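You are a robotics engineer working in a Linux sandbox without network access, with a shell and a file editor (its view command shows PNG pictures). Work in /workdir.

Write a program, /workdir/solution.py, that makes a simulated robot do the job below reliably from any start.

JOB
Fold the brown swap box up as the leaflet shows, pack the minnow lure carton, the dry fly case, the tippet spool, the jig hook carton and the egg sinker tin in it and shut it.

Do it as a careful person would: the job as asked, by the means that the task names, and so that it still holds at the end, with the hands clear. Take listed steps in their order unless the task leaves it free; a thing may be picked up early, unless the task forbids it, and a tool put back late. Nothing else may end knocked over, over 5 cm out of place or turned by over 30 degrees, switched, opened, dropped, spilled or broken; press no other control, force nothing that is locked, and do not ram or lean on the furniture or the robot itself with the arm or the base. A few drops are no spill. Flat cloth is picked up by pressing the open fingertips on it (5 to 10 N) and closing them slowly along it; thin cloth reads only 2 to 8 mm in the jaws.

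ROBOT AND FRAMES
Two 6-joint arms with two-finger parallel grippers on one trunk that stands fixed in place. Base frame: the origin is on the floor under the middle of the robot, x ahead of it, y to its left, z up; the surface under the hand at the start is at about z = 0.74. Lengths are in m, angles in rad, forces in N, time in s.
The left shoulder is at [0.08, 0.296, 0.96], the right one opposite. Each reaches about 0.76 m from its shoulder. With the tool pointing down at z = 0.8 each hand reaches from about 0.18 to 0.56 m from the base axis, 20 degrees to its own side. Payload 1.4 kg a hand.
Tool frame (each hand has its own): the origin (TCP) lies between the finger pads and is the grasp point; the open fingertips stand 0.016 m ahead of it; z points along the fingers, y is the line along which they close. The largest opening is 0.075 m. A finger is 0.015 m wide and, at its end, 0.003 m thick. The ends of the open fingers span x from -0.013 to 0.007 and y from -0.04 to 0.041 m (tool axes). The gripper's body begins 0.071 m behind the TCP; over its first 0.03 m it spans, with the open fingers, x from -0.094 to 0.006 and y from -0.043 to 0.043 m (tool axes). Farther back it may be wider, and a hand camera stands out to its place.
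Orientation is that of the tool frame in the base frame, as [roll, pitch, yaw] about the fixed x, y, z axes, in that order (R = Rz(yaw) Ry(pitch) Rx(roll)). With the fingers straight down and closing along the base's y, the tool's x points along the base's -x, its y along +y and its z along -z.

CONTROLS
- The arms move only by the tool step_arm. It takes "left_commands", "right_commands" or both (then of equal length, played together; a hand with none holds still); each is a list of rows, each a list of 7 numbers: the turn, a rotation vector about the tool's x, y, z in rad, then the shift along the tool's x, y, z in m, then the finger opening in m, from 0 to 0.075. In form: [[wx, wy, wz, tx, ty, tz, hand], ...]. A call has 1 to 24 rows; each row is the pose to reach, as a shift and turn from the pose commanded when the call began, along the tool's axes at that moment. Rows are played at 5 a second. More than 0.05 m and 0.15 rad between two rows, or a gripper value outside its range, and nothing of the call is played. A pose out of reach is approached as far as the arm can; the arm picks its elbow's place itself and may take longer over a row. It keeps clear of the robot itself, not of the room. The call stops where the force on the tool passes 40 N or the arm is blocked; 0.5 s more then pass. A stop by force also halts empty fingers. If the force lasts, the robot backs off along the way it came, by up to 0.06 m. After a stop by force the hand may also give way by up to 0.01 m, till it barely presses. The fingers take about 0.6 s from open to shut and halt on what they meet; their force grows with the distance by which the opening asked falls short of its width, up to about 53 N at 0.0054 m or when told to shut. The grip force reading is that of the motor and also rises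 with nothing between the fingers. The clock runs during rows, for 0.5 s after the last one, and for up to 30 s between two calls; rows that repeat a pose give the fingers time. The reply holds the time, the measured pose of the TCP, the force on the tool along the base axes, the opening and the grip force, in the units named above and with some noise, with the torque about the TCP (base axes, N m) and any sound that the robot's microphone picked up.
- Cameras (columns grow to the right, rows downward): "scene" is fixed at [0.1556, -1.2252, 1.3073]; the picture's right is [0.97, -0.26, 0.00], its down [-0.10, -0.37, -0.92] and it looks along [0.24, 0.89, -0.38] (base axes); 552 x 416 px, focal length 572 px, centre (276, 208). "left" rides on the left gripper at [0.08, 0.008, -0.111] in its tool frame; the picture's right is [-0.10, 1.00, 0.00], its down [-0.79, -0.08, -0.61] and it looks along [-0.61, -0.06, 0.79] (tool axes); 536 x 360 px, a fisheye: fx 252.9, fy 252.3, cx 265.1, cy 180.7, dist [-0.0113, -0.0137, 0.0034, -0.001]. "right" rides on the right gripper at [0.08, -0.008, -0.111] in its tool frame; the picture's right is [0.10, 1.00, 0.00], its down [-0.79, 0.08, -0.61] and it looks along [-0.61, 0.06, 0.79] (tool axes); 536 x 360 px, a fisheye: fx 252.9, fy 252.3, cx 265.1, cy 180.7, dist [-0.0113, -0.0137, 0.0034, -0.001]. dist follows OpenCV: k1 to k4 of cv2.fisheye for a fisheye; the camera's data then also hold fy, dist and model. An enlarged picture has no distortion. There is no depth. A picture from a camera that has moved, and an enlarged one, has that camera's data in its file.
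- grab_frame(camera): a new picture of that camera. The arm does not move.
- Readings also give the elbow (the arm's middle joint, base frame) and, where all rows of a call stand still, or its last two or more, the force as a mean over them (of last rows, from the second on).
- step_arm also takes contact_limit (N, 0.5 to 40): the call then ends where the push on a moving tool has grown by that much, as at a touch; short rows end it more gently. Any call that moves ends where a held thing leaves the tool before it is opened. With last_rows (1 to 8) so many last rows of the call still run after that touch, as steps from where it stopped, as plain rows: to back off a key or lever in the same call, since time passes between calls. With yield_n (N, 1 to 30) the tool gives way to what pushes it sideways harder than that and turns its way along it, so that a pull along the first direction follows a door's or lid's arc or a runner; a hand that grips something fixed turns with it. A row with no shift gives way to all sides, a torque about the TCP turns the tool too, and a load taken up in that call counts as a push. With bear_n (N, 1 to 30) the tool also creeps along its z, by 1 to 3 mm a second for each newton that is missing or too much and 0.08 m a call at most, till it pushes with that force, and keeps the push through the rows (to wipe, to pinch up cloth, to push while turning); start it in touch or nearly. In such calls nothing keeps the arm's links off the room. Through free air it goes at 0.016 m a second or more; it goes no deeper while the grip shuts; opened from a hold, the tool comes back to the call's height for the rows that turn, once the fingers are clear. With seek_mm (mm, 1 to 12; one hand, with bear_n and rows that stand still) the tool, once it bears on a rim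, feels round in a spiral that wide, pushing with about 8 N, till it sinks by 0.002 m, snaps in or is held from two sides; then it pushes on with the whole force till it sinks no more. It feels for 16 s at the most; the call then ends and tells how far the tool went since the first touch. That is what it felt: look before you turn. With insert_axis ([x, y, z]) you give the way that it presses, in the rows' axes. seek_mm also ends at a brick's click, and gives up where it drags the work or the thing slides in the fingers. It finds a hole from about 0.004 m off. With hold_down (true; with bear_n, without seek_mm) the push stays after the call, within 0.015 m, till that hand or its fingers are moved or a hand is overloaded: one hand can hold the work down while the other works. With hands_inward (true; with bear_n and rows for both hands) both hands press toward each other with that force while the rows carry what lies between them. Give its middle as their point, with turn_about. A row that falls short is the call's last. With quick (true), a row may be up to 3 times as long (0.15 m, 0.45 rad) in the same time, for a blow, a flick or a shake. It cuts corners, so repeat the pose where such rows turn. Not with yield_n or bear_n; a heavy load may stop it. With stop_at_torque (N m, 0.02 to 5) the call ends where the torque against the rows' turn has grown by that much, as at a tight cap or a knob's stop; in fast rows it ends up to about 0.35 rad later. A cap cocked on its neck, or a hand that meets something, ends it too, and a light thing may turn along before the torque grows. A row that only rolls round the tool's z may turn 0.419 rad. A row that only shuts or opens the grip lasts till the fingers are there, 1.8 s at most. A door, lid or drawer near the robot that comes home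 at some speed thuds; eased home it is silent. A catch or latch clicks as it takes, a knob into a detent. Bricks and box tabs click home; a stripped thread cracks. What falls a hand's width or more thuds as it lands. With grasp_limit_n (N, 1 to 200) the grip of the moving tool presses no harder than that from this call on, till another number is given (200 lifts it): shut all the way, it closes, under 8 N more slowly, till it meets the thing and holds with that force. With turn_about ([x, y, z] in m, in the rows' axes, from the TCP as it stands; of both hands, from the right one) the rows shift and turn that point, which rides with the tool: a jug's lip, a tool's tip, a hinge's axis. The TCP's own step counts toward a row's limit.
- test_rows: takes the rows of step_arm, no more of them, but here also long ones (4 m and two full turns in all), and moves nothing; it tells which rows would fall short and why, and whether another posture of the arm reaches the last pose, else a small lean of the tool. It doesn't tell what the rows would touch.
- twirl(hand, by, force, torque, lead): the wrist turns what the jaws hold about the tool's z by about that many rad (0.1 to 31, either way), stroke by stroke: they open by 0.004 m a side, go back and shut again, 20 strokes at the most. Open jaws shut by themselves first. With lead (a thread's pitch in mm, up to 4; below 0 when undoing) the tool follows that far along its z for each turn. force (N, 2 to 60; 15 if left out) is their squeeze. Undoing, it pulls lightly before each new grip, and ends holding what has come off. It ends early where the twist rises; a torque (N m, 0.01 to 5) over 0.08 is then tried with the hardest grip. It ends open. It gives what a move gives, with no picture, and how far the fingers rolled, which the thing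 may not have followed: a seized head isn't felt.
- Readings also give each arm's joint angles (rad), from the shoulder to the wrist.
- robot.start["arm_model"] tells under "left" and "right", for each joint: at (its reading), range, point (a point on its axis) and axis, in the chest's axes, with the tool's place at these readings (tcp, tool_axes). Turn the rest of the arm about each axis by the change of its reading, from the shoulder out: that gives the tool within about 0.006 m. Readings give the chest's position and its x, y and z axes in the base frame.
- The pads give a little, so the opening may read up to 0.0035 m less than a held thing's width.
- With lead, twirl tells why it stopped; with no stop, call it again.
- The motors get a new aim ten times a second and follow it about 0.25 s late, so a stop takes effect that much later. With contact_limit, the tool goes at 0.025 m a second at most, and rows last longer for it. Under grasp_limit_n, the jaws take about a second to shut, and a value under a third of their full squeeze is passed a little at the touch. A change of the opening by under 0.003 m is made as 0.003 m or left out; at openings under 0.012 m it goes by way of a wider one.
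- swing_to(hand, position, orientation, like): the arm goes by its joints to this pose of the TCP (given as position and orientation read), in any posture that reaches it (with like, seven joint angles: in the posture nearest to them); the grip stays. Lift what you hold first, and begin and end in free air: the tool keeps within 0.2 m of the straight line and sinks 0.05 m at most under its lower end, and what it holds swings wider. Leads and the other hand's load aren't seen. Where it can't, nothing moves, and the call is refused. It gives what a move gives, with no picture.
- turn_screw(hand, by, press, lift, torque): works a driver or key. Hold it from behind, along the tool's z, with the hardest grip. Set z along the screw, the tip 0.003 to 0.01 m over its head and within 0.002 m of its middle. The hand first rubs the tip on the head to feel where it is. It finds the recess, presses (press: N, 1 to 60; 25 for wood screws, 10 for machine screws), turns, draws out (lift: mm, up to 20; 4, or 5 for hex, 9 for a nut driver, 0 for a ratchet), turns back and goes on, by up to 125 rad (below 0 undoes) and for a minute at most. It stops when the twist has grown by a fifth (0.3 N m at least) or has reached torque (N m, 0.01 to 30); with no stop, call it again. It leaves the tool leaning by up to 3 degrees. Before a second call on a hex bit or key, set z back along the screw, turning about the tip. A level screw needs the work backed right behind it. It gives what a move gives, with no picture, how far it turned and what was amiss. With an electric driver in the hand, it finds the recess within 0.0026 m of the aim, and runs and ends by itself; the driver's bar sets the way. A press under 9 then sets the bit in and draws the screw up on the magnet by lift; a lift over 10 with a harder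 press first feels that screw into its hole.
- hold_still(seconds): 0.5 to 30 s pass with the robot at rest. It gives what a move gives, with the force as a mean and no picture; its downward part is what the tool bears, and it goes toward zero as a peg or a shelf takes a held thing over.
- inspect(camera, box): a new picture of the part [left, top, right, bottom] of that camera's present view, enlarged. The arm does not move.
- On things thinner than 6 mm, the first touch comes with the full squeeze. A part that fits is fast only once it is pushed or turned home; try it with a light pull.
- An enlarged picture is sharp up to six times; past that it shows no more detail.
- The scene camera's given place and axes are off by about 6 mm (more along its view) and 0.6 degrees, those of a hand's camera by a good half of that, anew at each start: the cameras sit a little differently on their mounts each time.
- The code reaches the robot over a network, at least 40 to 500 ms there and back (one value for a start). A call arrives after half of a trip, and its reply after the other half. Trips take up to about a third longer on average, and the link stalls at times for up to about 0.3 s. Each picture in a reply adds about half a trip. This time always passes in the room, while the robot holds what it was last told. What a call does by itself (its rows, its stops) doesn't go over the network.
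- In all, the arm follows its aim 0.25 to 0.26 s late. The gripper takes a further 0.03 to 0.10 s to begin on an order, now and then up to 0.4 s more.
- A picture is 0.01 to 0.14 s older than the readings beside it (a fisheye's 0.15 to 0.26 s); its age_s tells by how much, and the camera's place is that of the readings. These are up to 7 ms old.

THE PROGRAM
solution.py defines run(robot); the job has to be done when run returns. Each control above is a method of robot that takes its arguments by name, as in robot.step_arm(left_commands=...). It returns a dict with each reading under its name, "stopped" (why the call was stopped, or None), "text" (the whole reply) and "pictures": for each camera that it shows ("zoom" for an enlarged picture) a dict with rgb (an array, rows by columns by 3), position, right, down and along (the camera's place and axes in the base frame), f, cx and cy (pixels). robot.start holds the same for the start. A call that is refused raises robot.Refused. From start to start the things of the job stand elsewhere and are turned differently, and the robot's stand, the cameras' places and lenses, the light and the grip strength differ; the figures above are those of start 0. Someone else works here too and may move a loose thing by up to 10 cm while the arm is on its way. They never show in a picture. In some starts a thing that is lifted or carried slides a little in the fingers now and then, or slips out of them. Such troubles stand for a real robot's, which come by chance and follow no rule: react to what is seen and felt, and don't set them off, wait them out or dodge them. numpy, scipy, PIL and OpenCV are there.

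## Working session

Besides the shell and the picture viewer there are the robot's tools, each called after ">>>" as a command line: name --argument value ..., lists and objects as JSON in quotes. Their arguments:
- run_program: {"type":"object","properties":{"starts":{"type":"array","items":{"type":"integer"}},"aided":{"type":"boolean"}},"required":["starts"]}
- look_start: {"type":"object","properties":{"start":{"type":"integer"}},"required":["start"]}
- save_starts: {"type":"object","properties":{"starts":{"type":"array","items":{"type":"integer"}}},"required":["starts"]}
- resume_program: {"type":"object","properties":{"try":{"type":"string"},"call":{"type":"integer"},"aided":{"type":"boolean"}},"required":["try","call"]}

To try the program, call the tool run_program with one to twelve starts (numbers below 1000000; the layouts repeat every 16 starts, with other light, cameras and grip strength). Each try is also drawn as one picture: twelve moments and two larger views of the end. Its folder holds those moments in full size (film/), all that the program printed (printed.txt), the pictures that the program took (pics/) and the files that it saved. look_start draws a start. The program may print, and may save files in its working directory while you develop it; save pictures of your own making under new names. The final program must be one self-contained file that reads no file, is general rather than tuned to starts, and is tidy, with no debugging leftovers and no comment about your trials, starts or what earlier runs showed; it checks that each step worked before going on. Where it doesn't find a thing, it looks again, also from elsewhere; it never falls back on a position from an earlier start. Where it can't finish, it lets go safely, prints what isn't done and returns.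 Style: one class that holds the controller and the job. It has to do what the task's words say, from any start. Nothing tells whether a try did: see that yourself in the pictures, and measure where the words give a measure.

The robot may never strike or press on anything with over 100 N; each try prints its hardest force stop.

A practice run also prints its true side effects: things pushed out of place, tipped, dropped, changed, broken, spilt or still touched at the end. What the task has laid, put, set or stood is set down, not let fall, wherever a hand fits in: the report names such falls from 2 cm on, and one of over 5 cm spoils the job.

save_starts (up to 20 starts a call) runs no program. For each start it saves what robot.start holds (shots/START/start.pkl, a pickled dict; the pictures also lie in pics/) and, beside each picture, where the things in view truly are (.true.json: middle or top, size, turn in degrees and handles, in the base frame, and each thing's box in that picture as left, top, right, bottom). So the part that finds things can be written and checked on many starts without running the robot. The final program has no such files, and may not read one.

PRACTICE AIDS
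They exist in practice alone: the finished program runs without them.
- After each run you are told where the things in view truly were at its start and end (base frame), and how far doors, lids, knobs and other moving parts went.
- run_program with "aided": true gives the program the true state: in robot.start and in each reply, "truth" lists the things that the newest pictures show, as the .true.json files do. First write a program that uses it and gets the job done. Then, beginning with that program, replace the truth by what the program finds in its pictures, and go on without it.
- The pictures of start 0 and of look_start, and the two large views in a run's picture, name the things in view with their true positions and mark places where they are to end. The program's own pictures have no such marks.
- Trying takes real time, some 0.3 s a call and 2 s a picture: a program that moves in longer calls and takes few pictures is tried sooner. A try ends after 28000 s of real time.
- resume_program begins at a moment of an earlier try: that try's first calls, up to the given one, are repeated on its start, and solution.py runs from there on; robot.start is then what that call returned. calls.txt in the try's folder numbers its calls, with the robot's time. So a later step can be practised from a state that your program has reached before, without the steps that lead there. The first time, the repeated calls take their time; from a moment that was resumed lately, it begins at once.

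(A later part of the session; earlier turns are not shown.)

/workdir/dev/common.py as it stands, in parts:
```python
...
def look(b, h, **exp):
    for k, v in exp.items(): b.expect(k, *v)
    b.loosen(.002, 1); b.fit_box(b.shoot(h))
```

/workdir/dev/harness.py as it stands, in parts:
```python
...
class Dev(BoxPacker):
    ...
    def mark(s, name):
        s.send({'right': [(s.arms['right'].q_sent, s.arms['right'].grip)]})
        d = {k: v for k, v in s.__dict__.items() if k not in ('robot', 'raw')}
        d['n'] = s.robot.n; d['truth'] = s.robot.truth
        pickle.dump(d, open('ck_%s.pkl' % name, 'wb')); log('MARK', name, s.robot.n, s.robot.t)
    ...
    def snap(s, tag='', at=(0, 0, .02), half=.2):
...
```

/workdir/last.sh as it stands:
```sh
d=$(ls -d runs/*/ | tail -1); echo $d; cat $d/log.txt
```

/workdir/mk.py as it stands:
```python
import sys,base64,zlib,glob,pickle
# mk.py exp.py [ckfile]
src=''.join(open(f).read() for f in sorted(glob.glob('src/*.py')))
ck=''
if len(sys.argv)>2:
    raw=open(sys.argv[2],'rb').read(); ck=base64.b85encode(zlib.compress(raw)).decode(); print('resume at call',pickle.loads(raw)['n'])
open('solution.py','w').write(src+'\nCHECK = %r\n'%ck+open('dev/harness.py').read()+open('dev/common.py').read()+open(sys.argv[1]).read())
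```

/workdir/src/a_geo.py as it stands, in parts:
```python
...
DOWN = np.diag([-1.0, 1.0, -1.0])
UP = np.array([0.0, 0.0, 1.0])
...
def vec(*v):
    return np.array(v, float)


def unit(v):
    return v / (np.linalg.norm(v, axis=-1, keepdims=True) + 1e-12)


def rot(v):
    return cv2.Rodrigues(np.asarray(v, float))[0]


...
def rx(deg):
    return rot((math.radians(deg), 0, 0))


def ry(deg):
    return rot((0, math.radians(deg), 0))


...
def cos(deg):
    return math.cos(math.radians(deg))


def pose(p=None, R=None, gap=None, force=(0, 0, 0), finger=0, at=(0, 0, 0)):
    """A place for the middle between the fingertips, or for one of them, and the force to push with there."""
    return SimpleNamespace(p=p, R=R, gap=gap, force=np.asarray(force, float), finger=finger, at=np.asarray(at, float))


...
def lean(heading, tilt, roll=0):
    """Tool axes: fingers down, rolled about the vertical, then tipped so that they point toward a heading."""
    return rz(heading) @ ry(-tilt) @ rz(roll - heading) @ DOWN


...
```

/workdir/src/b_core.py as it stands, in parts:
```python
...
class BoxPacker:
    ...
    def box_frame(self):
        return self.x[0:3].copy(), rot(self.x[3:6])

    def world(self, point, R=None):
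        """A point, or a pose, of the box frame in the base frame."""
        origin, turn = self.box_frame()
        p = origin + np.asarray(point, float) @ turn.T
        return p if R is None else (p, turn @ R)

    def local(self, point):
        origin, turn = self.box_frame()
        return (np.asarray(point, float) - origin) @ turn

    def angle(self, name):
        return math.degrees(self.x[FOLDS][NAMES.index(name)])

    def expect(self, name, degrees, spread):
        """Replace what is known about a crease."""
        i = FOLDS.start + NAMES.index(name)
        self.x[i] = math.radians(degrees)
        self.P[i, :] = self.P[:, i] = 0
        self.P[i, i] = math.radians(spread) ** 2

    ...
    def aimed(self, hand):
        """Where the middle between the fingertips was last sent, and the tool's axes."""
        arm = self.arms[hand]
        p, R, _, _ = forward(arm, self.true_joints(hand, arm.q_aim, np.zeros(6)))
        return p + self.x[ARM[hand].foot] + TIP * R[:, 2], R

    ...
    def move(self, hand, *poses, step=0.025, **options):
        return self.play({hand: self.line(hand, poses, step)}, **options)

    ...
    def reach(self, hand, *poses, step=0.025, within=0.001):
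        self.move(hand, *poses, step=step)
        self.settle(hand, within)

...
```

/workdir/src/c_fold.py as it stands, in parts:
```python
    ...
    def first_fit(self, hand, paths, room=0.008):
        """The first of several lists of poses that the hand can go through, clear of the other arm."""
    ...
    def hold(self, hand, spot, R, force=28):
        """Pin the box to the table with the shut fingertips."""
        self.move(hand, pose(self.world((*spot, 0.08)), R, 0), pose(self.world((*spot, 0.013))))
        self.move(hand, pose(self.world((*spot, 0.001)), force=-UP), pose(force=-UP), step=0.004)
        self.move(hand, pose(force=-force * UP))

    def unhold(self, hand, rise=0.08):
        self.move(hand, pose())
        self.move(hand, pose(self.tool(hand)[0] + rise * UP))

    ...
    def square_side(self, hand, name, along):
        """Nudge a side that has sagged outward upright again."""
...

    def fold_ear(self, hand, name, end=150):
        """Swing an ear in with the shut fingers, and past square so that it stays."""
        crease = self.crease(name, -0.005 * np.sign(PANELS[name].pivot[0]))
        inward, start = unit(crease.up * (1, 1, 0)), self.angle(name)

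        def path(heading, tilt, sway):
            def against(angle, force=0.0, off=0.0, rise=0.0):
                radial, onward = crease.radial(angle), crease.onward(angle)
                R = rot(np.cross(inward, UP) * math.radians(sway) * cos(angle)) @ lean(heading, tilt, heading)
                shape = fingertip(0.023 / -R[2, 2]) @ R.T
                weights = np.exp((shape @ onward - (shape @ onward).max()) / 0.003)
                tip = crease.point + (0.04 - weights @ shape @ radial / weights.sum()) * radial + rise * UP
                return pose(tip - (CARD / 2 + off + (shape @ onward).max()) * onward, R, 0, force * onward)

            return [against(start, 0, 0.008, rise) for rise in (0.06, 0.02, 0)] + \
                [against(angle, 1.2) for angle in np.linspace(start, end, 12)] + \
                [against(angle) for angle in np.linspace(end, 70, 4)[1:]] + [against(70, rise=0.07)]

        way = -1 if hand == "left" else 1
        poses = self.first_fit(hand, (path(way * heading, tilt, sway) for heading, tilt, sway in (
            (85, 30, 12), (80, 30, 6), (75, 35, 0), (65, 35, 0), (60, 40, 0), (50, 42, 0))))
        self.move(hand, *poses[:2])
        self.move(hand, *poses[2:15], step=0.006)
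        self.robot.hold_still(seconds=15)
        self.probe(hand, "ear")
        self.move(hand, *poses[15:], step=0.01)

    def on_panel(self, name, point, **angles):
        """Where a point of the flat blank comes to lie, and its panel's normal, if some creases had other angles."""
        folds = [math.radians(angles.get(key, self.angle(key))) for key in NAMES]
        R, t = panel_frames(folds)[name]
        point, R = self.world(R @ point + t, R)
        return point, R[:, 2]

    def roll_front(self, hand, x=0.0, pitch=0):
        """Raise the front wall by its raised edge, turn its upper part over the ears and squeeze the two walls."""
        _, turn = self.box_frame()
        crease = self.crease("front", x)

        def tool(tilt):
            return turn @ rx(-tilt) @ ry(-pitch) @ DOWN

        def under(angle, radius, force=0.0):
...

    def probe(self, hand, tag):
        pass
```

```bash
cd /workdir; sh last.sh | cut -c1-230
```

```text
runs/033_start15/
# 343 overfold right t 638.7 tip [-76.7 -56.2  23.5] miss [-1.3 -1.  -1.9] [0.3 0.3 0.2] F [-10.2   0.1  11.3] gap 0.0 grip 39.5
    overfold fearF -21 sideF 89 bearN -26 fearN -26 sideN 145 ([0.422, -0.099, 0.741], 176.0, 0)
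  fit 0347_right 0.83 199 shift [1.2 1.  0.8] sideF 83/89 fearF -18/-21 sideN 78/87 fearN -15/-12 bearN -12/-12
    REST fearF -21 sideF 89 bearN -12 fearN -12 sideN 87 ([0.422, -0.099, 0.741], 176.0, 0)
MARK sides 348 645.0
# 352 ear right t 669.6 tip [-89.2 -49.2  22. ] miss [-7.1  0.8 -1.5] [ 0.4  1.5 -0.1] F [-1.4 -0.3  1.1] gap 0.0 grip 39.5
    ear fearF -21 sideF 89 bearN 156 fearN -12 sideN 80 ([0.422, -0.099, 0.741], 176.0, 0)
  fit 0356_right 0.83 281 shift [-0.6  1.4  0.3] sideF 85/89 fearF -19/-21 sideN 77/80 fearN -15/-12 bearN 94/93
# 361 ear right t 700.6 tip [ 86.1 -47.1  21.7] miss [6.3 3.2 0.6] [ 1.1 -1.4  0.3] F [-4.8 -0.7  1. ] gap 0.0 grip 39.0
    ear bearF -21 fearF -21 sideF 82 bearN 93 fearN -12 sideN 80 ([0.423, -0.099, 0.741], 176.0, 0)
  fit 0365_right 0.83 300 shift [ 0.1 -1.1  0.1] sideF 80/82 bearF 79/-21 sideN 78/80 fearN -11/-12 bearN 96/93
    REST bearF -21 sideF 82 bearN 93 fearN -12 sideN 80 ([0.423, -0.099, 0.741], 176.0, 0)
  fit 0375_left 0.86 291 shift [ 2.9 -1.1  1.5] sideF 80/82 bearF 75/-21 sideN 78/80 bearN 96/93
# 379 ear left t 746.3 tip [87.8 43.1 28.2] miss [ 7.1 -5.9  5.1] [-0.3 -1.6  0.1] F [-11.6   7.6   1.7] gap 0.0 grip 39.9
    ear bearF -21 fearF 160 sideF 78 bearN 93 sideN 80 ([0.423, -0.1, 0.741], 176.0, 0)
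  fit 0383_left 0.89 301 shift [-1.2 -0.6 -0. ] sideF 77/78 fearF 93/96 bearF 74/-21 sideN 78/80 bearN 96/93
    REST bearF -21 fearF 96 sideF 78 bearN 93 sideN 80 ([0.423, -0.1, 0.741], 176.0, 0)
    sqF bearF -21 fearF 96 sideF 89 bearN 93 sideN 80 ([0.423, -0.1, 0.741], 176.0, 0)
# 392 ear left t 786.9 tip [-85.1  44.2  22.2] miss [-3.2 -2.9 -1.2] [0.1 0.5 0.1] F [-4.1  5.8  0. ] gap 0.0 grip 38.8
    ear bearF -21 sideF 89 bearN 93 fearN 153 sideN 82 ([0.423, -0.099, 0.741], 176.0, 0)
  fit 0396_left 0.76 316 shift [1.6 1.4 0.6] sideF 78/89 bearF 77/-21 sideN 80/81 fearN 85/92 bearN 96/93
    REST bearF -21 sideF 89 bearN 93 fearN 92 sideN 81 ([0.423, -0.099, 0.741], 176.0, 0)
    ears bearF -21 fearF 96 sideF 89 bearN 93 fearN 92 sideN 87 ([0.423, -0.099, 0.741], 176.0, 0)
MARK fears 403 806.5
  fit 0406_right 0.84 247 shift [-0.6 -1.  -0.5] sideF 86/89 fearF 93/96 sideN 89/87 fearN 85/92 bearN 96/93
# 412 pinch right t 823.8 tip [-29.8 134.9   9.2] miss [-4.8 -0.  -3.5] [0.2 1.1 0.2] F [ 2.1  3.7 22.8] gap 0.0641 grip 10.5
  fit 0416_right 0.74 217 shift [ 0.  -1.5 -0.6] top 5/4 sideF 86/89 fearF 93/96 fearN 86/92 bearN 96/93
# 426 pinch right t 844.3 tip [-28.8 118.8   7.3] miss [ -4.6 -10.4  -9.7] [-1.9  0.7  0. ] F [ 2.7  1.1 21.3] gap 0.0346 grip 0.1
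  fit 0430_right 0.78 196 shift [-0.4 -0.3 -0.4] top 3/4 sideF 86/89 fearF 93/96 fearN 86/92 bearN 96/93
    pinched fearF 96 sideF 89 bearN 93 fearN 92 sideN 87 top 4 ([0.423, -0.099, 0.742], 176.0, 0)
MARK ready 436 861.1
  fit 0439_left 0.81 262 shift [3.6 0.  0.3] sideF 87/89 bearF 77/-21 fearN 87/92 bearN 96/93
# 447 under left t 873.6 tip [  3.6 173.1  -1.6] miss [ 4.2  8.3 -4.1] [ 1.7 -0.3  1.3] F [-1.6  4.9  2.8] gap 0.0 grip 39.9
    under inner -1 bearF -21 fearF 96 sideF 89 bearN 93 sideN 87 top 3 ([0.423, -0.098, 0.741], 176.0, 0)
# 449 a55 left t 877.7 tip [  0.5 114.   61.7] miss [ -0.2 -10.4   2.3] [-0.6 -0.3 -0.2] F [ 0.7  0.  -2.5] gap 0.0 grip 39.1
    a55 inner 1 fearF 96 sideF 89 bearN 93 fearN 92 sideN 87 top 6 ([0.423, -0.098, 0.741], 176.0, 0)
# 451 a95 left t 881.0 tip [ 0.3 65.9 77.1] miss [ -0.5 -11.3   3.7] [-1.5 -1.  -0.7] F [-4.8  1.7  1.5] gap 0.0 grip 39.4
    a95 inner 1 fearF 96 sideF 89 bearN 93 fearN 92 sideN 87 top 6 ([0.423, -0.098, 0.741], 176.0, 0)
# 453 b50 left t 883.6 tip [-1.7 66.1 51.2] miss [-2.2 -7.2 -8. ] [ 0.9 -0.6 -0.4] F [-2.9  1.3  0. ] gap 0.0374 grip 0.1
    b50 inner 1 fearF 96 sideF 89 bearN 93 fearN 92 sideN 87 top 6 ([0.423, -0.098, 0.741], 176.0, 0)
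# 455 b90 left t 886.0 tip [-4.5 74.6 25.5] miss [ -4.1   6.5 -18.2] [ 3.5  0.2 -0.3] F [-5.8  3.6  0.3] gap 0.0407 grip 0.1
    b90 inner 1 fearF 96 sideF 89 bearN 93 fearN 92 sideN 87 top 6 ([0.424, -0.098, 0.741], 176.0, 0)
# 457 b135 left t 889.3 tip [ 0.4 71.5 16.3] miss [  0.6   1.6 -10.2] [ 1.6 -0.1  0.1] F [-3.7  3.7  0.3] gap 0.0317 grip 0.0
    b135 inner 1 fearF 96 sideF 89 bearN 93 fearN 92 sideN 87 top 6 ([0.424, -0.098, 0.741], 176.0, 0)
# 459 b180 left t 891.4 tip [ 3.3 72.6 18.2] miss [ 2.9 -5.7  1.7] [-0.1 -1.1  0. ] F [ 1.5 -0.8  0.7] gap 0.0115 grip 0.0
    b180 inner 1 fearF 96 sideF 89 bearN 93 fearN 92 sideN 87 top 6 ([0.424, -0.098, 0.741], 176.0, 0)
# 461 squeeze left t 893.2 tip [ 2.8 72.6 18.6] miss [ 2.3 -5.6  2.1] [ 0.1 -0.8  0. ] F [-0.8  1.7  0.3] gap 0.0 grip 0.0
    squeeze inner 1 fearF 96 sideF 89 bearN 93 fearN 92 sideN 87 top 6 ([0.424, -0.098, 0.741], 176.0, 0)
# 463 opened left t 894.6 tip [ 1.7 75.  14.4] miss [ 1.4 -3.2 -2.1] [-0.  -0.4  0. ] F [-6.1  5.4 -1.6] gap 0.0299 grip 0.0
    opened inner 1 fearF 96 sideF 89 bearN 93 fearN 92 sideN 87 top 6 ([0.424, -0.098, 0.741], 176.0, 0)
    end inner 1 fearF 96 sideF 89 bearN 93 fearN 92 sideN 87 top 6 ([0.424, -0.098, 0.741], 176.0, 0)
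MARK front 467 897.2
```

```bash
cd /workdir
python3 - <<'E'
s=open('src/c_fold.py').read()
s=s.replace("inward, start = unit(crease.up * (1, 1, 0)), self.angle(name)","inward, start = unit(crease.up * (1, 1, 0)), min(self.angle(name), 60) - 18")
s=s.replace("def fold_ear(self, hand, name, end=150)","def fold_ear(self, hand, name, end=142)")
a=s.index('    def roll_front'); b=s.index('    def probe')
s=s[:a]+'''    def grip_side(self, hand, name, along):
        """Take an upright side by its faces."""
        crease = self.crease(name, along)
        spot = crease.point + 0.012 * UP
        poses = self.first_fit(hand, ([pose(spot + 0.07 * UP, self.box_frame()[1] @ lean(90, tilt, 90), 0.03), pose(spot + 0.02 * UP)]
                                      for tilt in (30, 20, 10)))
        self.move(hand, *poses)
        self.reach(hand, pose(spot), step=0.01)
        self.move(hand, pose(gap=0), pose(), pose())
        return spot, poses[0].R

    def roll_front(self, hand, holder, x=0.0, pitch=0):
        """Raise the front wall from below, turn its upper part over the ears and squeeze the two walls."""
        _, turn = self.box_frame()
        crease = self.crease("front", x)

        def tool(tilt):
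            return turn @ rx(-tilt) @ ry(-pitch) @ DOWN

        def under(angle, radius, force=0.0):
            tip = crease.point + radius * crease.radial(angle) - 0.002 * crease.onward(angle)
            return pose(tip, tool(40), 0, force * crease.onward(angle))

        def over(bend):
            tip, normal = self.on_panel("inner", vec(x, 0.159, -0.001), front=90, top=bend / 2, inner=bend / 2)
            tilt = np.interp(bend, (30, 90, 135, 170), (40, 22, 9, 0))
            gap = (np.interp(bend, (90, 180), (0.088, 0.084)) - self.local(tip)[1]) / cos(tilt)
            force = np.interp(bend, (20, 60), (2, 4.5)) * (normal if bend < 90 else normal[2] * UP)
            return pose(tip, tool(tilt), gap, force, finger=-1)

        spot, R = self.grip_side(holder, "sideN", -0.025)
        self.probe(holder, "gripped")
        outside = under(14, 0.12).p
        self.move(hand, pose(outside + 0.06 * UP, tool(40), 0), pose(outside))
        self.move(holder, pose(spot + 0.04 * UP, rot(crease.axis * 0.12) @ R), step=0.01)
        self.probe(holder, "lifted")
        self.move(hand, under(18, 0.075), step=0.01)
        self.move(holder, pose(spot, R), pose(force=-20 * UP), step=0.008)
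        self.probe(hand, "under")
        self.move(hand, *[under(angle, 0.072, 0.5 + angle / 60) for angle in range(25, 96, 10)], step=0.005)
        self.probe(hand, "a95")
        for bends in ((35, 50), (70, 90), (105, 120, 135), (150, 165, 180)):
            self.move(hand, *map(over, bends), step=0.003)
            self.probe(hand, "b%d" % bends[-1])
        self.move(hand, pose(gap=0), pose(gap=0), pose(gap=0), grasp_limit_n=30)
        self.probe(hand, "squeeze")
        self.move(hand, pose(gap=0.03), pose(), grasp_limit_n=200)
        self.probe(hand, "opened")
        self.move(hand, pose(self.aimed(hand)[0] + 0.05 * UP, self.aimed(hand)[1] @ ry(-15)))

'''+s[b:]
open('src/c_fold.py','w').write(s)
E
cat > exp/e19.py <<'E'
def main(b):
    h = 'right'
    b.expect('bearF', -18, 3); b.expect('sideN', 87, 2); b.expect('sideF', 88, 2)
    b.fold_ear(h, 'bearN'); look(b, h, bearN=(80, 15), sideN=(b.angle('sideN') - 5, 3))
    b.move(h, pose(b.world((.03, -.15, .1))))
    b.fold_ear(h, 'bearF'); look(b, h, bearF=(80, 15), sideF=(b.angle('sideF') - 5, 3))
    b.move(h, pose(b.world((-.03, -.15, .1))))
    b.unhold('left'); b.move('left', pose(b.world((0, .16, .12))))
    b.hold(h, (0, -.045), lean(75, 35, 75), 20); h = 'left'
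    b.move(h, pose(b.world((.1, .14, .1)), lean(-50, 30, -50))); look(b, h)
    b.fold_ear(h, 'fearF'); look(b, h, fearF=(80, 15), sideF=(b.angle('sideF'), 3))
    b.square_side(h, 'sideF', .05)
    b.move(h, pose(b.world((-.08, .16, .1))))
    b.fold_ear(h, 'fearN'); look(b, h, fearN=(80, 15), sideN=(b.angle('sideN'), 3), sideF=(87, 3))
    b.move(h, pose(b.world((0, .22, .12)), lean(-80, 35, -20))); b.unhold('right'); b.snap('ears'); b.mark('fears')
    look(b, 'right'); look(b, 'left')
    b.roll_front(h, 'right'); b.snap('end'); b.mark('front')
E
python3 mk.py exp/e19.py runs/033_start15/ck_sides.pkl && python3 dry.py 15 | tail -20
```

```text
resume at call 348
dry ok 428 calls 121 s
```

>>> resume_program --try "runs/033_start15" --call 348 --aided true

```text
start 15: the program ran to its end; ended at 841 s after 88 calls; force stops 0; side effects: swap box right side is still touched; picture: runs/034_start15/film.png
truly, at the start (base frame, m): brown swap box middle [0.4, -0.09, 0.741], turned -180.0 degrees; minnow lure carton middle [0.505, 0.23, 0.76], turned -90.0 degrees; brown swap box inside top [0.4, -0.092, 0.743], turned -180.0 degrees; dry fly case middle [0.42, 0.27, 0.757], turned -90.0 degrees; tippet spool middle [0.49, 0.136, 0.757], turned 102.0 degrees; jig hook carton middle [0.42, 0.178, 0.757], turned -90.0 degrees; egg sinker tin middle [0.339, 0.27, 0.758], turned 23.0 degrees; brown swap box right side middle [0.277, -0.09, 0.741], turned to 0.0 degrees (shut 90.0, open 0.0); brown swap box right front ear middle [0.277, 0.015, 0.741], turned to -0.0 degrees (shut 90.0, open 0.0); brown swap box front wall middle [0.4, 0.013, 0.741], turned to -0.0 degrees (shut 90.0, open 0.0); brown swap box right back ear middle [0.277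, -0.193, 0.741], turned to 0.0 degrees (shut 90.0, open 0.0); brown swap box wall top middle [0.4, 0.038, 0.741], turned to -0.0 degrees (shut 90.0, open 0.0); brown swap box inner wall middle [0.4, 0.062, 0.741], turned to 0.0 degrees (shut 90.0, open 0.0); brown swap box back wall middle [0.4, -0.194, 0.741], turned to -0.0 degrees (shut 90.0, open 0.0); swap goods board middle [0.4, 0.23, 0.744], turned -90.0 degrees; brown swap box right lid wing middle [0.287, -0.294, 0.741], turned to 0.0 degrees (shut 90.0, open 0.0)
truly, at the end (base frame, m): brown swap box middle [0.428, -0.097, 0.741], turned 176.0 degrees; minnow lure carton middle [0.505, 0.23, 0.76], turned -90.0 degrees; brown swap box inside top [0.428, -0.099, 0.743], turned 176.0 degrees; dry fly case middle [0.42, 0.27, 0.757], turned -90.0 degrees; tippet spool middle [0.49, 0.136, 0.757], turned 102.0 degrees; jig hook carton middle [0.42, 0.178, 0.757], turned -90.0 degrees; egg sinker tin middle [0.339, 0.27, 0.758], turned 23.0 degrees; brown swap box right side middle [0.326, -0.091, 0.763], turned to 88.7 degrees (shut 90.0, open 0.0); brown swap box right back ear middle [0.346, -0.173, 0.763], turned to 84.7 degrees (shut 90.0, open 0.0); brown swap box front wall middle [0.435, 0.006, 0.742], turned to 0.1 degrees (shut 90.0, open 0.0); brown swap box right front ear middle [0.354, 0.001, 0.763], turned to 55.1 degrees (shut 90.0, open 0.0); brown swap box wall top middle [0.436, 0.03, 0.744], turned to 38.0 degrees (shut 90.0, open 0.0); brown swap box inner wall middle [0.437, 0.049, 0.759], turned to -0.5 degrees (shut 90.0, open 0.0); brown swap box left front ear middle [0.507, -0.024, 0.763], turned to 90.4 degrees (shut 90.0, open 0.0); brown swap box back wall middle [0.422, -0.2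, 0.741], turned to 0.0 degrees (shut 90.0, open 0.0); brown swap box left side middle [0.53, -0.104, 0.763], turned to 89.5 degrees (shut 90.0, open 0.0)
truly, parts that move: brown swap box right side turns from 90 (shut) to 0 (open) degrees: 0 at the start, 0 to 145.4 on the way, 88.7 at the end; brown swap box right front ear turns from 90 (shut) to 0 (open) degrees: -0 at the start, -26.3 to 94.3 on the way, 55.1 at the end; brown swap box front wall turns from 90 (shut) to 0 (open) degrees: -0 at the start, -0.1 to 6.9 on the way, 0.1 at the end; brown swap box right back ear turns from 90 (shut) to 0 (open) degrees: 0 at the start, -26.3 to 142.2 on the way, 84.7 at the end; brown swap box wall top turns from 90 (shut) to 0 (open) degrees: -0 at the start, -0 to 38 on the way, 38 at the end; brown swap box inner wall turns from 90 (shut) to 0 (open) degrees: 0 at the start, -0.5 to 12.7 on the way, -0.5 at the end; brown swap box back wall turns from 90 (shut) to 0 (open) degrees: -0 at the start, -0 to 1.4 on the way, 0 at the end; brown swap box right lid wing turns from 90 (shut) to 0 (open) degrees: 0 at the start, 0 to 0 on the way, 0 at the end
```

```bash
cd /workdir; sh last.sh | cut -c1-200
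```

```text
runs/034_start15/
# 352 ear right t 670.0 tip [-81.9 -55.6  20.1] miss [-6.6  1.2 -0.3] [ 0.6  1.3 -0.2] F [-6.  -2.3  1.9] gap 0.0 grip 39.6
    ear fearF -21 sideF 89 bearN 142 fearN -12 sideN 84 ([0.422, -0.099, 0.741], 176.0, 0)
  fit 0356_right 0.87 293 shift [-0.3  0.7  0.3] fearF -20/? bearF -21/? sideN 81/84 fearN -21/-12 bearN 85/85
# 361 ear right t 702.6 tip [ 77.4 -55.7  16.9] miss [ 2.5  0.4 -3.4] [ 0.3 -0.5 -0.1] F [ 0.8 -0.1  1.5] gap 0.0 grip 38.9
    ear bearF 141 sideF 87 bearN 85 fearN -12 sideN 84 ([0.423, -0.099, 0.741], 176.0, 0)
  fit 0365_right 0.86 284 shift [-0.4  0.3  0.1] sideF 85/87 bearF 86/84 sideN 82/84 fearN -12/-12 bearN 87/85
  fit 0375_left 0.93 292 shift [ 3.6 -1.4  1.4] sideF 84/87 bearF 86/84 sideN 82/84 bearN 87/85
# 379 ear left t 748.4 tip [80.6 44.9 27.7] miss [ 7.5 -7.4  5.8] [-0.6 -1.9  0. ] F [-9.7  6.1  1.7] gap 0.0 grip 39.5
    ear bearF 84 fearF 151 sideF 80 bearN 85 sideN 84 ([0.423, -0.1, 0.741], 176.0, 0)
  fit 0383_left 0.97 330 shift [-1.4 -0.5  0.1] sideF 79/80 fearF 86/90 sideN 82/84 bearN 87/85
# 391 ear left t 789.2 tip [-75.8  83.9  23.9] miss [ 4.5 30.1  1.2] [5.8 0.7 2.9] F [-1.7 11.6  7.2] gap 0.0 grip 39.5
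    ear bearF 84 sideF 90 bearN 85 fearN 94 sideN 92 ([0.423, -0.1, 0.741], 177.0, 0)
  fit 0395_left 0.88 299 shift [2.4 2.2 0.6] sideN 85/87 fearN 54/55 bearN 87/85
    ears bearF 84 fearF 90 sideF 90 bearN 85 sideN 87 ([0.423, -0.1, 0.742], 177.0, 0)
MARK fears 400 801.3
  fit 0402_right 0.86 325 shift [-2.  -1.   0.1] fearF 86/90 bearN 87/85
  fit 0404_left 0.95 363 shift [ 1.7 -1.8  0.6] fearF 86/90 bearN 87/85
# 412 gripped right t 812.0 tip [-101.5  -24.5   13.5] miss [0.1 0.5 0.1] [ 0.1 -0.1  0.1] F [-2.4  0.1  3.5] gap 0.0022 grip 50.7
    gripped bearN 85 fearN 55 sideN 89 ([0.425, -0.101, 0.741], 177.0, 0)
# 415 lifted right t 816.0 tip [-103.9  -28.    49.9] miss [-2.6 -2.8 -3.6] [-0.4  0.7 -0.3] F [ 1.4  2.4 -0.9] gap 0.0022 grip 50.3
    lifted back 1 fearF 90 bearN 85 fearN 55 sideN 86 ([0.421, -0.103, 0.772], 177.0, 8)
# 418 under left t 820.5 tip [  9.5 160.4  16.1] miss [ 9.9  6.3 -6.7] [ 3.1 -2.   1. ] F [-2.9  2.8 -0.6] gap 0.0 grip 39.6
    under back 1 front 7 inner 13 fearF 90 bearN 85 fearN 55 sideN 88 top 17 ([0.428, -0.095, 0.743], 177.0, 1)
# 420 a95 left t 826.0 tip [ 3.2 65.8 77.4] miss [  2.4 -11.6   4. ] [-0.7 -1.5 -0.2] F [-4.2  1.7  0.2] gap 0.0 grip 39.2
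    a95 fearF 90 sideF 90 bearN 85 fearN 55 sideN 89 top 38 ([0.428, -0.097, 0.741], 176.0, 0)
# 422 b50 left t 828.7 tip [-1.7 66.2 53. ] miss [-2.1 -7.1 -7.5] [ 0.6 -0.2 -0.3] F [-3.6  2.3  0.2] gap 0.036 grip 0.1
    b50 fearF 90 sideF 90 bearN 85 fearN 55 sideN 89 top 38 ([0.428, -0.097, 0.741], 176.0, 0)
# 424 b90 left t 830.8 tip [-3.1 76.5 26.6] miss [ -2.6   8.3 -17.1] [3.4 0.  0. ] F [-1.6  1.2  0.6] gap 0.0421 grip 0.0
    b90 fearF 90 sideF 90 bearN 85 fearN 55 sideN 89 top 38 ([0.428, -0.097, 0.741], 176.0, 0)
# 426 b135 left t 833.4 tip [ 1. 73. 16.] miss [  1.2   3.1 -10.5] [ 1.6 -0.1 -0.1] F [-10.4   7.1   1.2] gap 0.0331 grip 0.0
    b135 fearF 90 sideF 90 bearN 85 fearN 55 sideN 89 top 38 ([0.428, -0.097, 0.741], 176.0, 0)
# 428 b180 left t 835.5 tip [ 4.2 74.7 18.1] miss [ 4.  -3.6  1.6] [-0.3 -0.9 -0.2] F [-3.9  4.3  0.8] gap 0.0119 grip 0.0
    b180 fearF 90 sideF 90 bearN 85 fearN 55 sideN 89 top 38 ([0.428, -0.097, 0.741], 176.0, 0)
# 430 squeeze left t 837.4 tip [ 3.4 75.4 17.4] miss [ 3.2 -2.9  0.9] [ 0.5 -0.9  0.2] F [-3.4  3.4  1. ] gap 0.0 grip 9.7
    squeeze fearF 90 sideF 90 bearN 85 fearN 55 sideN 89 top 38 ([0.428, -0.097, 0.741], 176.0, 0)
# 432 opened left t 838.6 tip [ 0.8 76.6 12.1] miss [ 0.7 -1.5 -4.4] [ 0.2 -0.3 -0.1] F [-4.6  3.9 -0.8] gap 0.0299 grip 0.1
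    opened fearF 90 sideF 90 bearN 85 fearN 55 sideN 89 top 38 ([0.428, -0.097, 0.741], 176.0, 0)
    end fearF 90 sideF 90 bearN 85 fearN 55 sideN 89 top 38 ([0.428, -0.097, 0.741], 176.0, 0)
MARK front 436 841.1
```

```bash
cd /workdir
python3 - <<'E'
s=open('src/c_fold.py').read()
s=s.replace("tip = crease.point + (0.04 - weights","tip = crease.point + (np.interp(angle, (50, 115), (0.044, 0.031)) - weights")
s=s.replace("self.move(hand, *[under(angle, 0.072, 0.5 + angle / 60) for angle in range(25, 96, 10)], step=0.005)","self.move(hand, *[under(angle, np.interp(angle, (18, 60), (0.075, 0.05)), 0.5 + angle / 40) for angle in range(25, 96, 10)], step=0.005)")
s=s.replace("self.move(hand, under(18, 0.075), step=0.01)","self.move(hand, under(18, 0.07), step=0.01)")
open('src/c_fold.py','w').write(s)
E
cat > exp/e20.py <<'E'
def main(b):
    h = 'right'
    b.hold(h, (0, -.045), lean(75, 35, 75), 20); h = 'left'
    b.move(h, pose(b.world((-.08, .16, .1)), lean(-80, 30, -80))); look(b, h)
    b.fold_ear(h, 'fearN'); look(b, h, fearN=(80, 15), sideN=(b.angle('sideN'), 3), sideF=(87, 3))
    b.move(h, pose(b.world((0, .22, .12)), lean(-80, 35, -20))); b.unhold('right'); b.snap('ears'); b.mark('fears')
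    look(b, 'right'); look(b, 'left')
    b.roll_front(h, 'right'); b.snap('end'); b.mark('front')
E
python3 mk.py exp/e20.py runs/034_start15/ck_fears.pkl && python3 dry.py 15 | tail -20
```

```text
resume at call 400
dry ok 447 calls 58 s
```

>>> resume_program --try "runs/034_start15" --call 400 --aided true

```text
start 15: the program ran to its end; ended at 883 s after 54 calls; force stops 0; side effects: swap box inner is still touched; swap box right side is still touched; picture: runs/035_start15/film.png
truly, at the start (base frame, m): brown swap box middle [0.4, -0.09, 0.741], turned -180.0 degrees; minnow lure carton middle [0.505, 0.23, 0.76], turned -90.0 degrees; brown swap box inside top [0.4, -0.092, 0.743], turned -180.0 degrees; dry fly case middle [0.42, 0.27, 0.757], turned -90.0 degrees; tippet spool middle [0.49, 0.136, 0.757], turned 102.0 degrees; jig hook carton middle [0.42, 0.178, 0.757], turned -90.0 degrees; egg sinker tin middle [0.339, 0.27, 0.758], turned 23.0 degrees; brown swap box right side middle [0.277, -0.09, 0.741], turned to 0.0 degrees (shut 90.0, open 0.0); brown swap box right front ear middle [0.277, 0.015, 0.741], turned to -0.0 degrees (shut 90.0, open 0.0); brown swap box front wall middle [0.4, 0.013, 0.741], turned to -0.0 degrees (shut 90.0, open 0.0); brown swap box right back ear middle [0.277, -0.193, 0.741], turned to 0.0 degrees (shut 90.0, open 0.0); brown swap box wall top middle [0.4, 0.038, 0.741], turned to -0.0 degrees (shut 90.0, open 0.0); brown swap box inner wall middle [0.4, 0.062, 0.741], turned to 0.0 degrees (shut 90.0, open 0.0); brown swap box back wall middle [0.4, -0.194, 0.741], turned to -0.0 degrees (shut 90.0, open 0.0); swap goods board middle [0.4, 0.23, 0.744], turned -90.0 degrees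; brown swap box right lid wing middle [0.287, -0.294, 0.741], turned to 0.0 degrees (shut 90.0, open 0.0)
truly, at the end (base frame, m): brown swap box middle [0.423, -0.104, 0.742], turned 175.0 degrees; minnow lure carton middle [0.505, 0.23, 0.76], turned -90.0 degrees; brown swap box inside top [0.423, -0.106, 0.743], turned 175.0 degrees; dry fly case middle [0.42, 0.27, 0.757], turned -90.0 degrees; tippet spool middle [0.49, 0.136, 0.757], turned 102.0 degrees; jig hook carton middle [0.42, 0.178, 0.757], turned -90.0 degrees; egg sinker tin middle [0.339, 0.27, 0.758], turned 23.0 degrees; brown swap box inner wall middle [0.429, -0.031, 0.812], turned to 7.3 degrees (shut 90.0, open 0.0); brown swap box wall top middle [0.43, -0.024, 0.788], turned to 8.7 degrees (shut 90.0, open 0.0); brown swap box right side middle [0.322, -0.095, 0.763], turned to 90.5 degrees (shut 90.0, open 0.0); brown swap box right back ear middle [0.339, -0.177, 0.763], turned to 84.7 degrees (shut 90.0, open 0.0); brown swap box front wall middle [0.43, -0.023, 0.763], turned to 90.9 degrees (shut 90.0, open 0.0); brown swap box right front ear middle [0.356, -0.023, 0.763], turned to 96.7 degrees (shut 90.0, open 0.0); brown swap box left front ear middle [0.504, -0.036, 0.764], turned to 97.0 degrees (shut 90.0, open 0.0); brown swap box back wall middle [0.413, -0.207, 0.742], turned to 0.0 degrees (shut 90.0, open 0.0); brown swap box left side middle [0.524, -0.113, 0.764], turned to 88.9 degrees (shut 90.0, open 0.0)
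truly, parts that move: brown swap box right side turns from 90 (shut) to 0 (open) degrees: 0 at the start, 0 to 92.3 on the way, 90.5 at the end; brown swap box right front ear turns from 90 (shut) to 0 (open) degrees: -0 at the start, -12.4 to 146.4 on the way, 96.7 at the end; brown swap box front wall turns from 90 (shut) to 0 (open) degrees: -0 at the start, -0 to 91.1 on the way, 90.9 at the end; brown swap box right back ear turns from 90 (shut) to 0 (open) degrees: 0 at the start, -12.4 to 142.2 on the way, 84.7 at the end; brown swap box wall top turns from 90 (shut) to 0 (open) degrees: -0 at the start, -0 to 13.2 on the way, 8.7 at the end; brown swap box inner wall turns from 90 (shut) to 0 (open) degrees: 0 at the start, 0 to 11.1 on the way, 7.3 at the end; brown swap box back wall turns from 90 (shut) to 0 (open) degrees: -0 at the start, -0 to 1.6 on the way, 0 at the end; brown swap box right lid wing turns from 90 (shut) to 0 (open) degrees: 0 at the start, 0 to 0.4 on the way, 0.4 at the end
```

```bash
cd /workdir; sh last.sh | cut -c1-200
```

```text
runs/035_start15/
  fit 0406_left 0.92 321 shift [ 1.3 -0.3  0.7] bearN 87/85
# 409 ear left t 832.8 tip [-82.3  56.8  21.2] miss [-0.2 -4.6  0.6] [-0.3  0.2  0. ] F [-3.   4.   0.6] gap 0.0 grip 38.7
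    ear bearF 84 sideF 90 bearN 85 fearN 146 sideN 83 ([0.424, -0.1, 0.741], 177.0, 0)
  fit 0413_left 0.88 338 shift [-1.1 -0.6 -0.1] sideN 80/82 fearN 81/88 bearN 87/85
    ears bearF 84 fearF 90 sideF 90 bearN 85 fearN 88 sideN 82 ([0.424, -0.1, 0.742], 177.0, 0)
MARK fears 418 844.8
  fit 0420_right 0.84 322 shift [-2.4 -0.7 -0. ] fearF 86/90 fearN 81/88 bearN 87/85
  fit 0422_left 0.93 377 shift [ 2.5 -1.1  0.4] fearF 86/90 fearN 81/88 bearN 87/85
# 430 gripped right t 855.4 tip [-101.3  -24.    14. ] miss [0.3 1.  0.5] [0.2 0.  0. ] F [-2.8 -1.   2.1] gap 0.0022 grip 50.3
    gripped bearN 85 fearN 87 sideN 90 ([0.424, -0.1, 0.742], 177.0, 0)
# 433 lifted right t 859.3 tip [-106.2  -28.5   48.7] miss [-4.9 -3.2 -4.8] [-0.2  1.  -0.4] F [ 2.8  1.4 -1.8] gap 0.0022 grip 51.0
    lifted back 2 fearF 90 bearN 85 fearN 87 sideN 87 ([0.418, -0.102, 0.772], 177.0, 8)
# 436 under left t 864.0 tip [  8.1 151.9  19.1] miss [ 8.3  2.7 -2.1] [ 1.8 -1.5  1. ] F [-3.6  3.   0.5] gap 0.0 grip 39.1
    under front 18 inner 7 fearF 90 bearN 85 fearN 88 sideN 92 top 8 ([0.422, -0.101, 0.745], 176.0, 2)
# 438 a95 left t 868.7 tip [ 7.6 79.6 54.1] miss [ 7.7 -0.1  2.6] [ 0.1 -1.5  0.6] F [-5.8  7.4  2.3] gap 0.0 grip 39.1
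    a95 front 91 inner 3 fearF 90 sideF 90 bearN 85 fearN 90 sideN 90 top 5 ([0.422, -0.101, 0.741], 176.0, 0)
# 440 b50 left t 871.2 tip [ 6.1 90.4 50.3] miss [  7.2  16.5 -10.2] [ 3.9 -0.8  1.4] F [-2.1  7.3  2.3] gap 0.0353 grip 0.2
    b50 front 91 inner 5 fearF 93 sideF 89 bearN 85 fearN 93 sideN 90 top 8 ([0.423, -0.104, 0.741], 175.0, 0)
# 442 b90 left t 873.2 tip [ 5.5 92.4 51.3] miss [ 7.1 23.5  7.6] [ 3.5 -0.   1.2] F [-4.9 10.1  9.6] gap 0.0414 grip 0.1
    b90 front 91 inner 8 fearF 101 sideF 89 bearN 85 fearN 101 sideN 90 top 13 ([0.423, -0.104, 0.741], 175.0, 0)
# 444 b135 left t 875.9 tip [ 5.2 97.2 28. ] miss [ 7.  26.9  1.6] [ 5.1 -0.6  0.7] F [-5.6 11.1  5.8] gap 0.0335 grip 0.0
    b135 front 91 inner 7 fearF 98 sideF 89 bearN 85 fearN 98 sideN 90 top 8 ([0.423, -0.104, 0.741], 175.0, 0)
# 446 b180 left t 878.0 tip [ 6.3 89.9 26.2] miss [ 7.1 11.3  9.8] [ 1.9 -0.8  0.3] F [-1.4  5.8  3.2] gap 0.0112 grip 0.0
    b180 front 91 inner 10 fearF 96 sideF 89 bearN 85 fearN 96 sideN 90 top 12 ([0.423, -0.104, 0.741], 175.0, 0)
# 448 squeeze left t 879.6 tip [ 6.2 88.2 26. ] miss [6.9 9.7 9.6] [ 2.  -1.1  0.5] F [-4.4  5.8  2.1] gap 0.0 grip 7.2
    squeeze front 91 inner 8 fearF 95 sideF 89 bearN 85 fearN 95 sideN 90 top 9 ([0.423, -0.104, 0.741], 175.0, 0)
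# 450 opened left t 880.9 tip [ 5.3 98.9 26.1] miss [ 6.6 20.4  9.6] [ 3.7 -0.4  0.6] F [ 8.  -0.3  4.3] gap 0.0295 grip 0.1
    opened front 91 inner 11 fearF 99 sideF 89 bearN 85 fearN 98 sideN 90 top 13 ([0.423, -0.104, 0.741], 175.0, 0)
    end front 91 inner 7 fearF 97 sideF 89 bearN 85 fearN 97 sideN 91 top 9 ([0.423, -0.104, 0.742], 175.0, 0)
MARK front 454 883.4
```

```bash
cd /workdir && python3 - <<'E'
s=open('src/c_fold.py').read()
s=s.replace('''        self.probe(hand, "a95")
        for bends in ((35, 50), (70, 90), (105, 120, 135), (150, 165, 180)):''','''        self.move(hand, under(86, 0.05, 0.5), under(86, 0.082, 0.5), under(90, 0.082, 2), step=0.006)
        self.probe(hand, "a95")
        for bends in ((15, 30, 45), (60, 75, 90), (105, 120, 135), (150, 165, 180)):''')
s=s.replace("vec(x, 0.159, -0.001)","vec(x, 0.163, -0.001)").replace("np.interp(bend, (20, 60), (2, 4.5))","np.interp(bend, (0, 40), (3, 6))")
s=s.replace("gap = (np.interp(bend, (90, 180), (0.088, 0.084)) - self.local(tip)[1]) / cos(tilt)","gap = max(0, np.interp(bend, (0, 60, 90, 180), (0.07, 0.075, 0.088, 0.086)) - self.local(tip)[1]) / cos(tilt)")
open('src/c_fold.py','w').write(s)
E
cat > exp/e21.py <<'E'
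def main(b):
    h = 'left'
    look(b, 'right'); look(b, 'left')
    b.roll_front(h, 'right'); b.snap('end'); b.mark('front')
E
python3 mk.py exp/e21.py runs/035_start15/ck_fears.pkl && python3 dry.py 15 | tail -20
```

```text
resume at call 418
dry ok 449 calls 35 s
```

>>> resume_program --try "runs/035_start15" --call 418 --aided true

```text
start 15: the program ran to its end; ended at 887 s after 37 calls; force stops 0; side effects: swap box right side is still touched; swap box inner is still touched; picture: runs/036_start15/film.png
truly, at the start (base frame, m): brown swap box middle [0.4, -0.09, 0.741], turned -180.0 degrees; minnow lure carton middle [0.505, 0.23, 0.76], turned -90.0 degrees; brown swap box inside top [0.4, -0.092, 0.743], turned -180.0 degrees; dry fly case middle [0.42, 0.27, 0.757], turned -90.0 degrees; tippet spool middle [0.49, 0.136, 0.757], turned 102.0 degrees; jig hook carton middle [0.42, 0.178, 0.757], turned -90.0 degrees; egg sinker tin middle [0.339, 0.27, 0.758], turned 23.0 degrees; brown swap box right side middle [0.277, -0.09, 0.741], turned to 0.0 degrees (shut 90.0, open 0.0); brown swap box right front ear middle [0.277, 0.015, 0.741], turned to -0.0 degrees (shut 90.0, open 0.0); brown swap box front wall middle [0.4, 0.013, 0.741], turned to -0.0 degrees (shut 90.0, open 0.0); brown swap box right back ear middle [0.277, -0.193, 0.741], turned to 0.0 degrees (shut 90.0, open 0.0); brown swap box wall top middle [0.4, 0.038, 0.741], turned to -0.0 degrees (shut 90.0, open 0.0); brown swap box inner wall middle [0.4, 0.062, 0.741], turned to 0.0 degrees (shut 90.0, open 0.0); brown swap box back wall middle [0.4, -0.194, 0.741], turned to -0.0 degrees (shut 90.0, open 0.0); swap goods board middle [0.4, 0.23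, 0.744], turned -90.0 degrees; brown swap box right lid wing middle [0.287, -0.294, 0.741], turned to 0.0 degrees (shut 90.0, open 0.0)
truly, at the end (base frame, m): brown swap box middle [0.422, -0.093, 0.758], turned 179.0 degrees; minnow lure carton middle [0.505, 0.23, 0.76], turned -90.0 degrees; brown swap box inside top [0.421, -0.094, 0.759], turned 179.0 degrees; dry fly case middle [0.42, 0.27, 0.757], turned -90.0 degrees; tippet spool middle [0.49, 0.136, 0.757], turned 102.0 degrees; jig hook carton middle [0.42, 0.178, 0.757], turned -90.0 degrees; egg sinker tin middle [0.339, 0.27, 0.758], turned 23.0 degrees; brown swap box front wall middle [0.421, -0.006, 0.778], turned to 76.0 degrees (shut 90.0, open 0.0); brown swap box wall top middle [0.417, 0.0, 0.802], turned to 6.2 degrees (shut 90.0, open 0.0); brown swap box right side middle [0.319, -0.09, 0.763], turned to 92.3 degrees (shut 90.0, open 0.0); brown swap box inner wall middle [0.413, 0.003, 0.826], turned to 1.9 degrees (shut 90.0, open 0.0); brown swap box right back ear middle [0.341, -0.171, 0.766], turned to 84.7 degrees (shut 90.0, open 0.0); brown swap box right front ear middle [0.348, -0.012, 0.766], turned to 89.2 degrees (shut 90.0, open 0.0); brown swap box left front ear middle [0.494, -0.016, 0.791], turned to 90.4 degrees (shut 90.0, open 0.0); brown swap box back wall middle [0.419, -0.196, 0.758], turned to 2.3 degrees (shut 90.0, open 0.0); brown swap box left side middle [0.519, -0.095, 0.795], turned to 89.5 degrees (shut 90.0, open 0.0)
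truly, parts that move: brown swap box right side turns from 90 (shut) to 0 (open) degrees: 0 at the start, 0 to 92.3 on the way, 92.3 at the end; brown swap box right front ear turns from 90 (shut) to 0 (open) degrees: -0 at the start, -0 to 146.4 on the way, 89.2 at the end; brown swap box front wall turns from 90 (shut) to 0 (open) degrees: -0 at the start, -0 to 90.7 on the way, 76 at the end; brown swap box right back ear turns from 90 (shut) to 0 (open) degrees: 0 at the start, 0 to 84.8 on the way, 84.7 at the end; brown swap box wall top turns from 90 (shut) to 0 (open) degrees: -0 at the start, -0 to 17.7 on the way, 6.2 at the end; brown swap box inner wall turns from 90 (shut) to 0 (open) degrees: 0 at the start, 0 to 12.3 on the way, 1.9 at the end; brown swap box back wall turns from 90 (shut) to 0 (open) degrees: -0 at the start, -0 to 2.3 on the way, 2.3 at the end; brown swap box right lid wing turns from 90 (shut) to 0 (open) degrees: 0 at the start, 0 to 0.5 on the way, 0.5 at the end
```

```bash
cd /workdir; sh last.sh | cut -c1-200 | tail -19
```

```text
    lifted back 2 fearF 90 bearN 85 fearN 87 sideN 86 ([0.42, -0.1, 0.773], 177.0, 8)
# 436 under left t 864.0 tip [  6.5 152.4  19.5] miss [ 6.7  3.2 -1.8] [ 1.8 -1.   0.9] F [-3.7  3.2  0.6] gap 0.0 grip 39.5
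    under front 19 inner 7 fearF 90 bearN 85 fearN 88 sideN 92 top 8 ([0.423, -0.099, 0.746], 176.0, 3)
# 439 a95 left t 871.2 tip [ 2.5 82.5 77.9] miss [ 2.5 -1.2 -5.6] [ 0.7 -0.9  0.4] F [ 0.7  2.3 -0.3] gap 0.0 grip 39.3
    a95 front 89 inner 2 fearF 90 sideF 90 bearN 85 fearN 90 sideN 90 top 4 ([0.423, -0.099, 0.741], 176.0, 0)
# 441 b45 left t 873.8 tip [ 3.9 57.2 78.9] miss [ 3.3 -9.   9.5] [-1.5 -0.8 -0.2] F [-8.7  7.3  5.7] gap 0.0187 grip 0.1
    b45 front 91 inner 12 fearF 91 sideF 90 bearN 85 fearN 90 sideN 90 top 18 ([0.423, -0.099, 0.741], 176.0, 0)
# 443 b90 left t 876.9 tip [-7.9 82.6 17.7] miss [ -6.9  16.7 -25.2] [5.7 1.8 0.7] F [-0.8  1.2  0.6] gap 0.0464 grip 0.1
    b90 front 57 inner 2 fearF 90 sideF 90 bearN 85 fearN 88 sideN 90 top 6 ([0.423, -0.099, 0.741], 176.0, 0)
# 445 b135 left t 879.6 tip [-2.9 80.4 11.2] miss [ -2.1  11.6 -12.1] [3.6 0.2 0.1] F [-0.7  1.8  1.1] gap 0.0367 grip 1.1
    b135 front 68 inner 2 fearF 90 sideF 90 bearN 85 fearN 88 sideN 90 top 6 ([0.423, -0.099, 0.741], 176.0, 0)
# 447 b180 left t 881.9 tip [-3.5 79.6 10.3] miss [-3.5  0.8 -2.2] [ 1.5  0.3 -0.9] F [0.4 0.3 0. ] gap 0.0335 grip 50.2
    b180 front 76 inner 2 fearF 90 sideF 90 bearN 85 fearN 89 sideN 90 top 6 ([0.423, -0.099, 0.741], 176.0, 0)
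# 449 squeeze left t 883.3 tip [-3.3 80.  10.6] miss [-3.2  1.2 -1.9] [ 1.7  0.3 -0.8] F [-5.3  4.5  1.8] gap 0.0338 grip 31.3
    squeeze front 76 inner 2 fearF 90 sideF 90 bearN 85 fearN 89 sideN 90 top 6 ([0.423, -0.099, 0.741], 176.0, 0)
# 451 opened left t 884.5 tip [-2.7 80.6 10.8] miss [-2.6  1.7 -1.7] [ 1.2  0.3 -0.7] F [-5.6  5.9  0.5] gap 0.0338 grip 25.9
    opened front 76 inner 2 fearF 90 sideF 90 bearN 85 fearN 89 sideN 90 top 6 ([0.423, -0.099, 0.742], 176.0, 0)
    end back 2 front 76 inner 2 fearF 90 sideF 90 bearN 85 fearN 89 sideN 92 top 6 ([0.422, -0.093, 0.758], 179.0, 9)
MARK front 455 887.2
```

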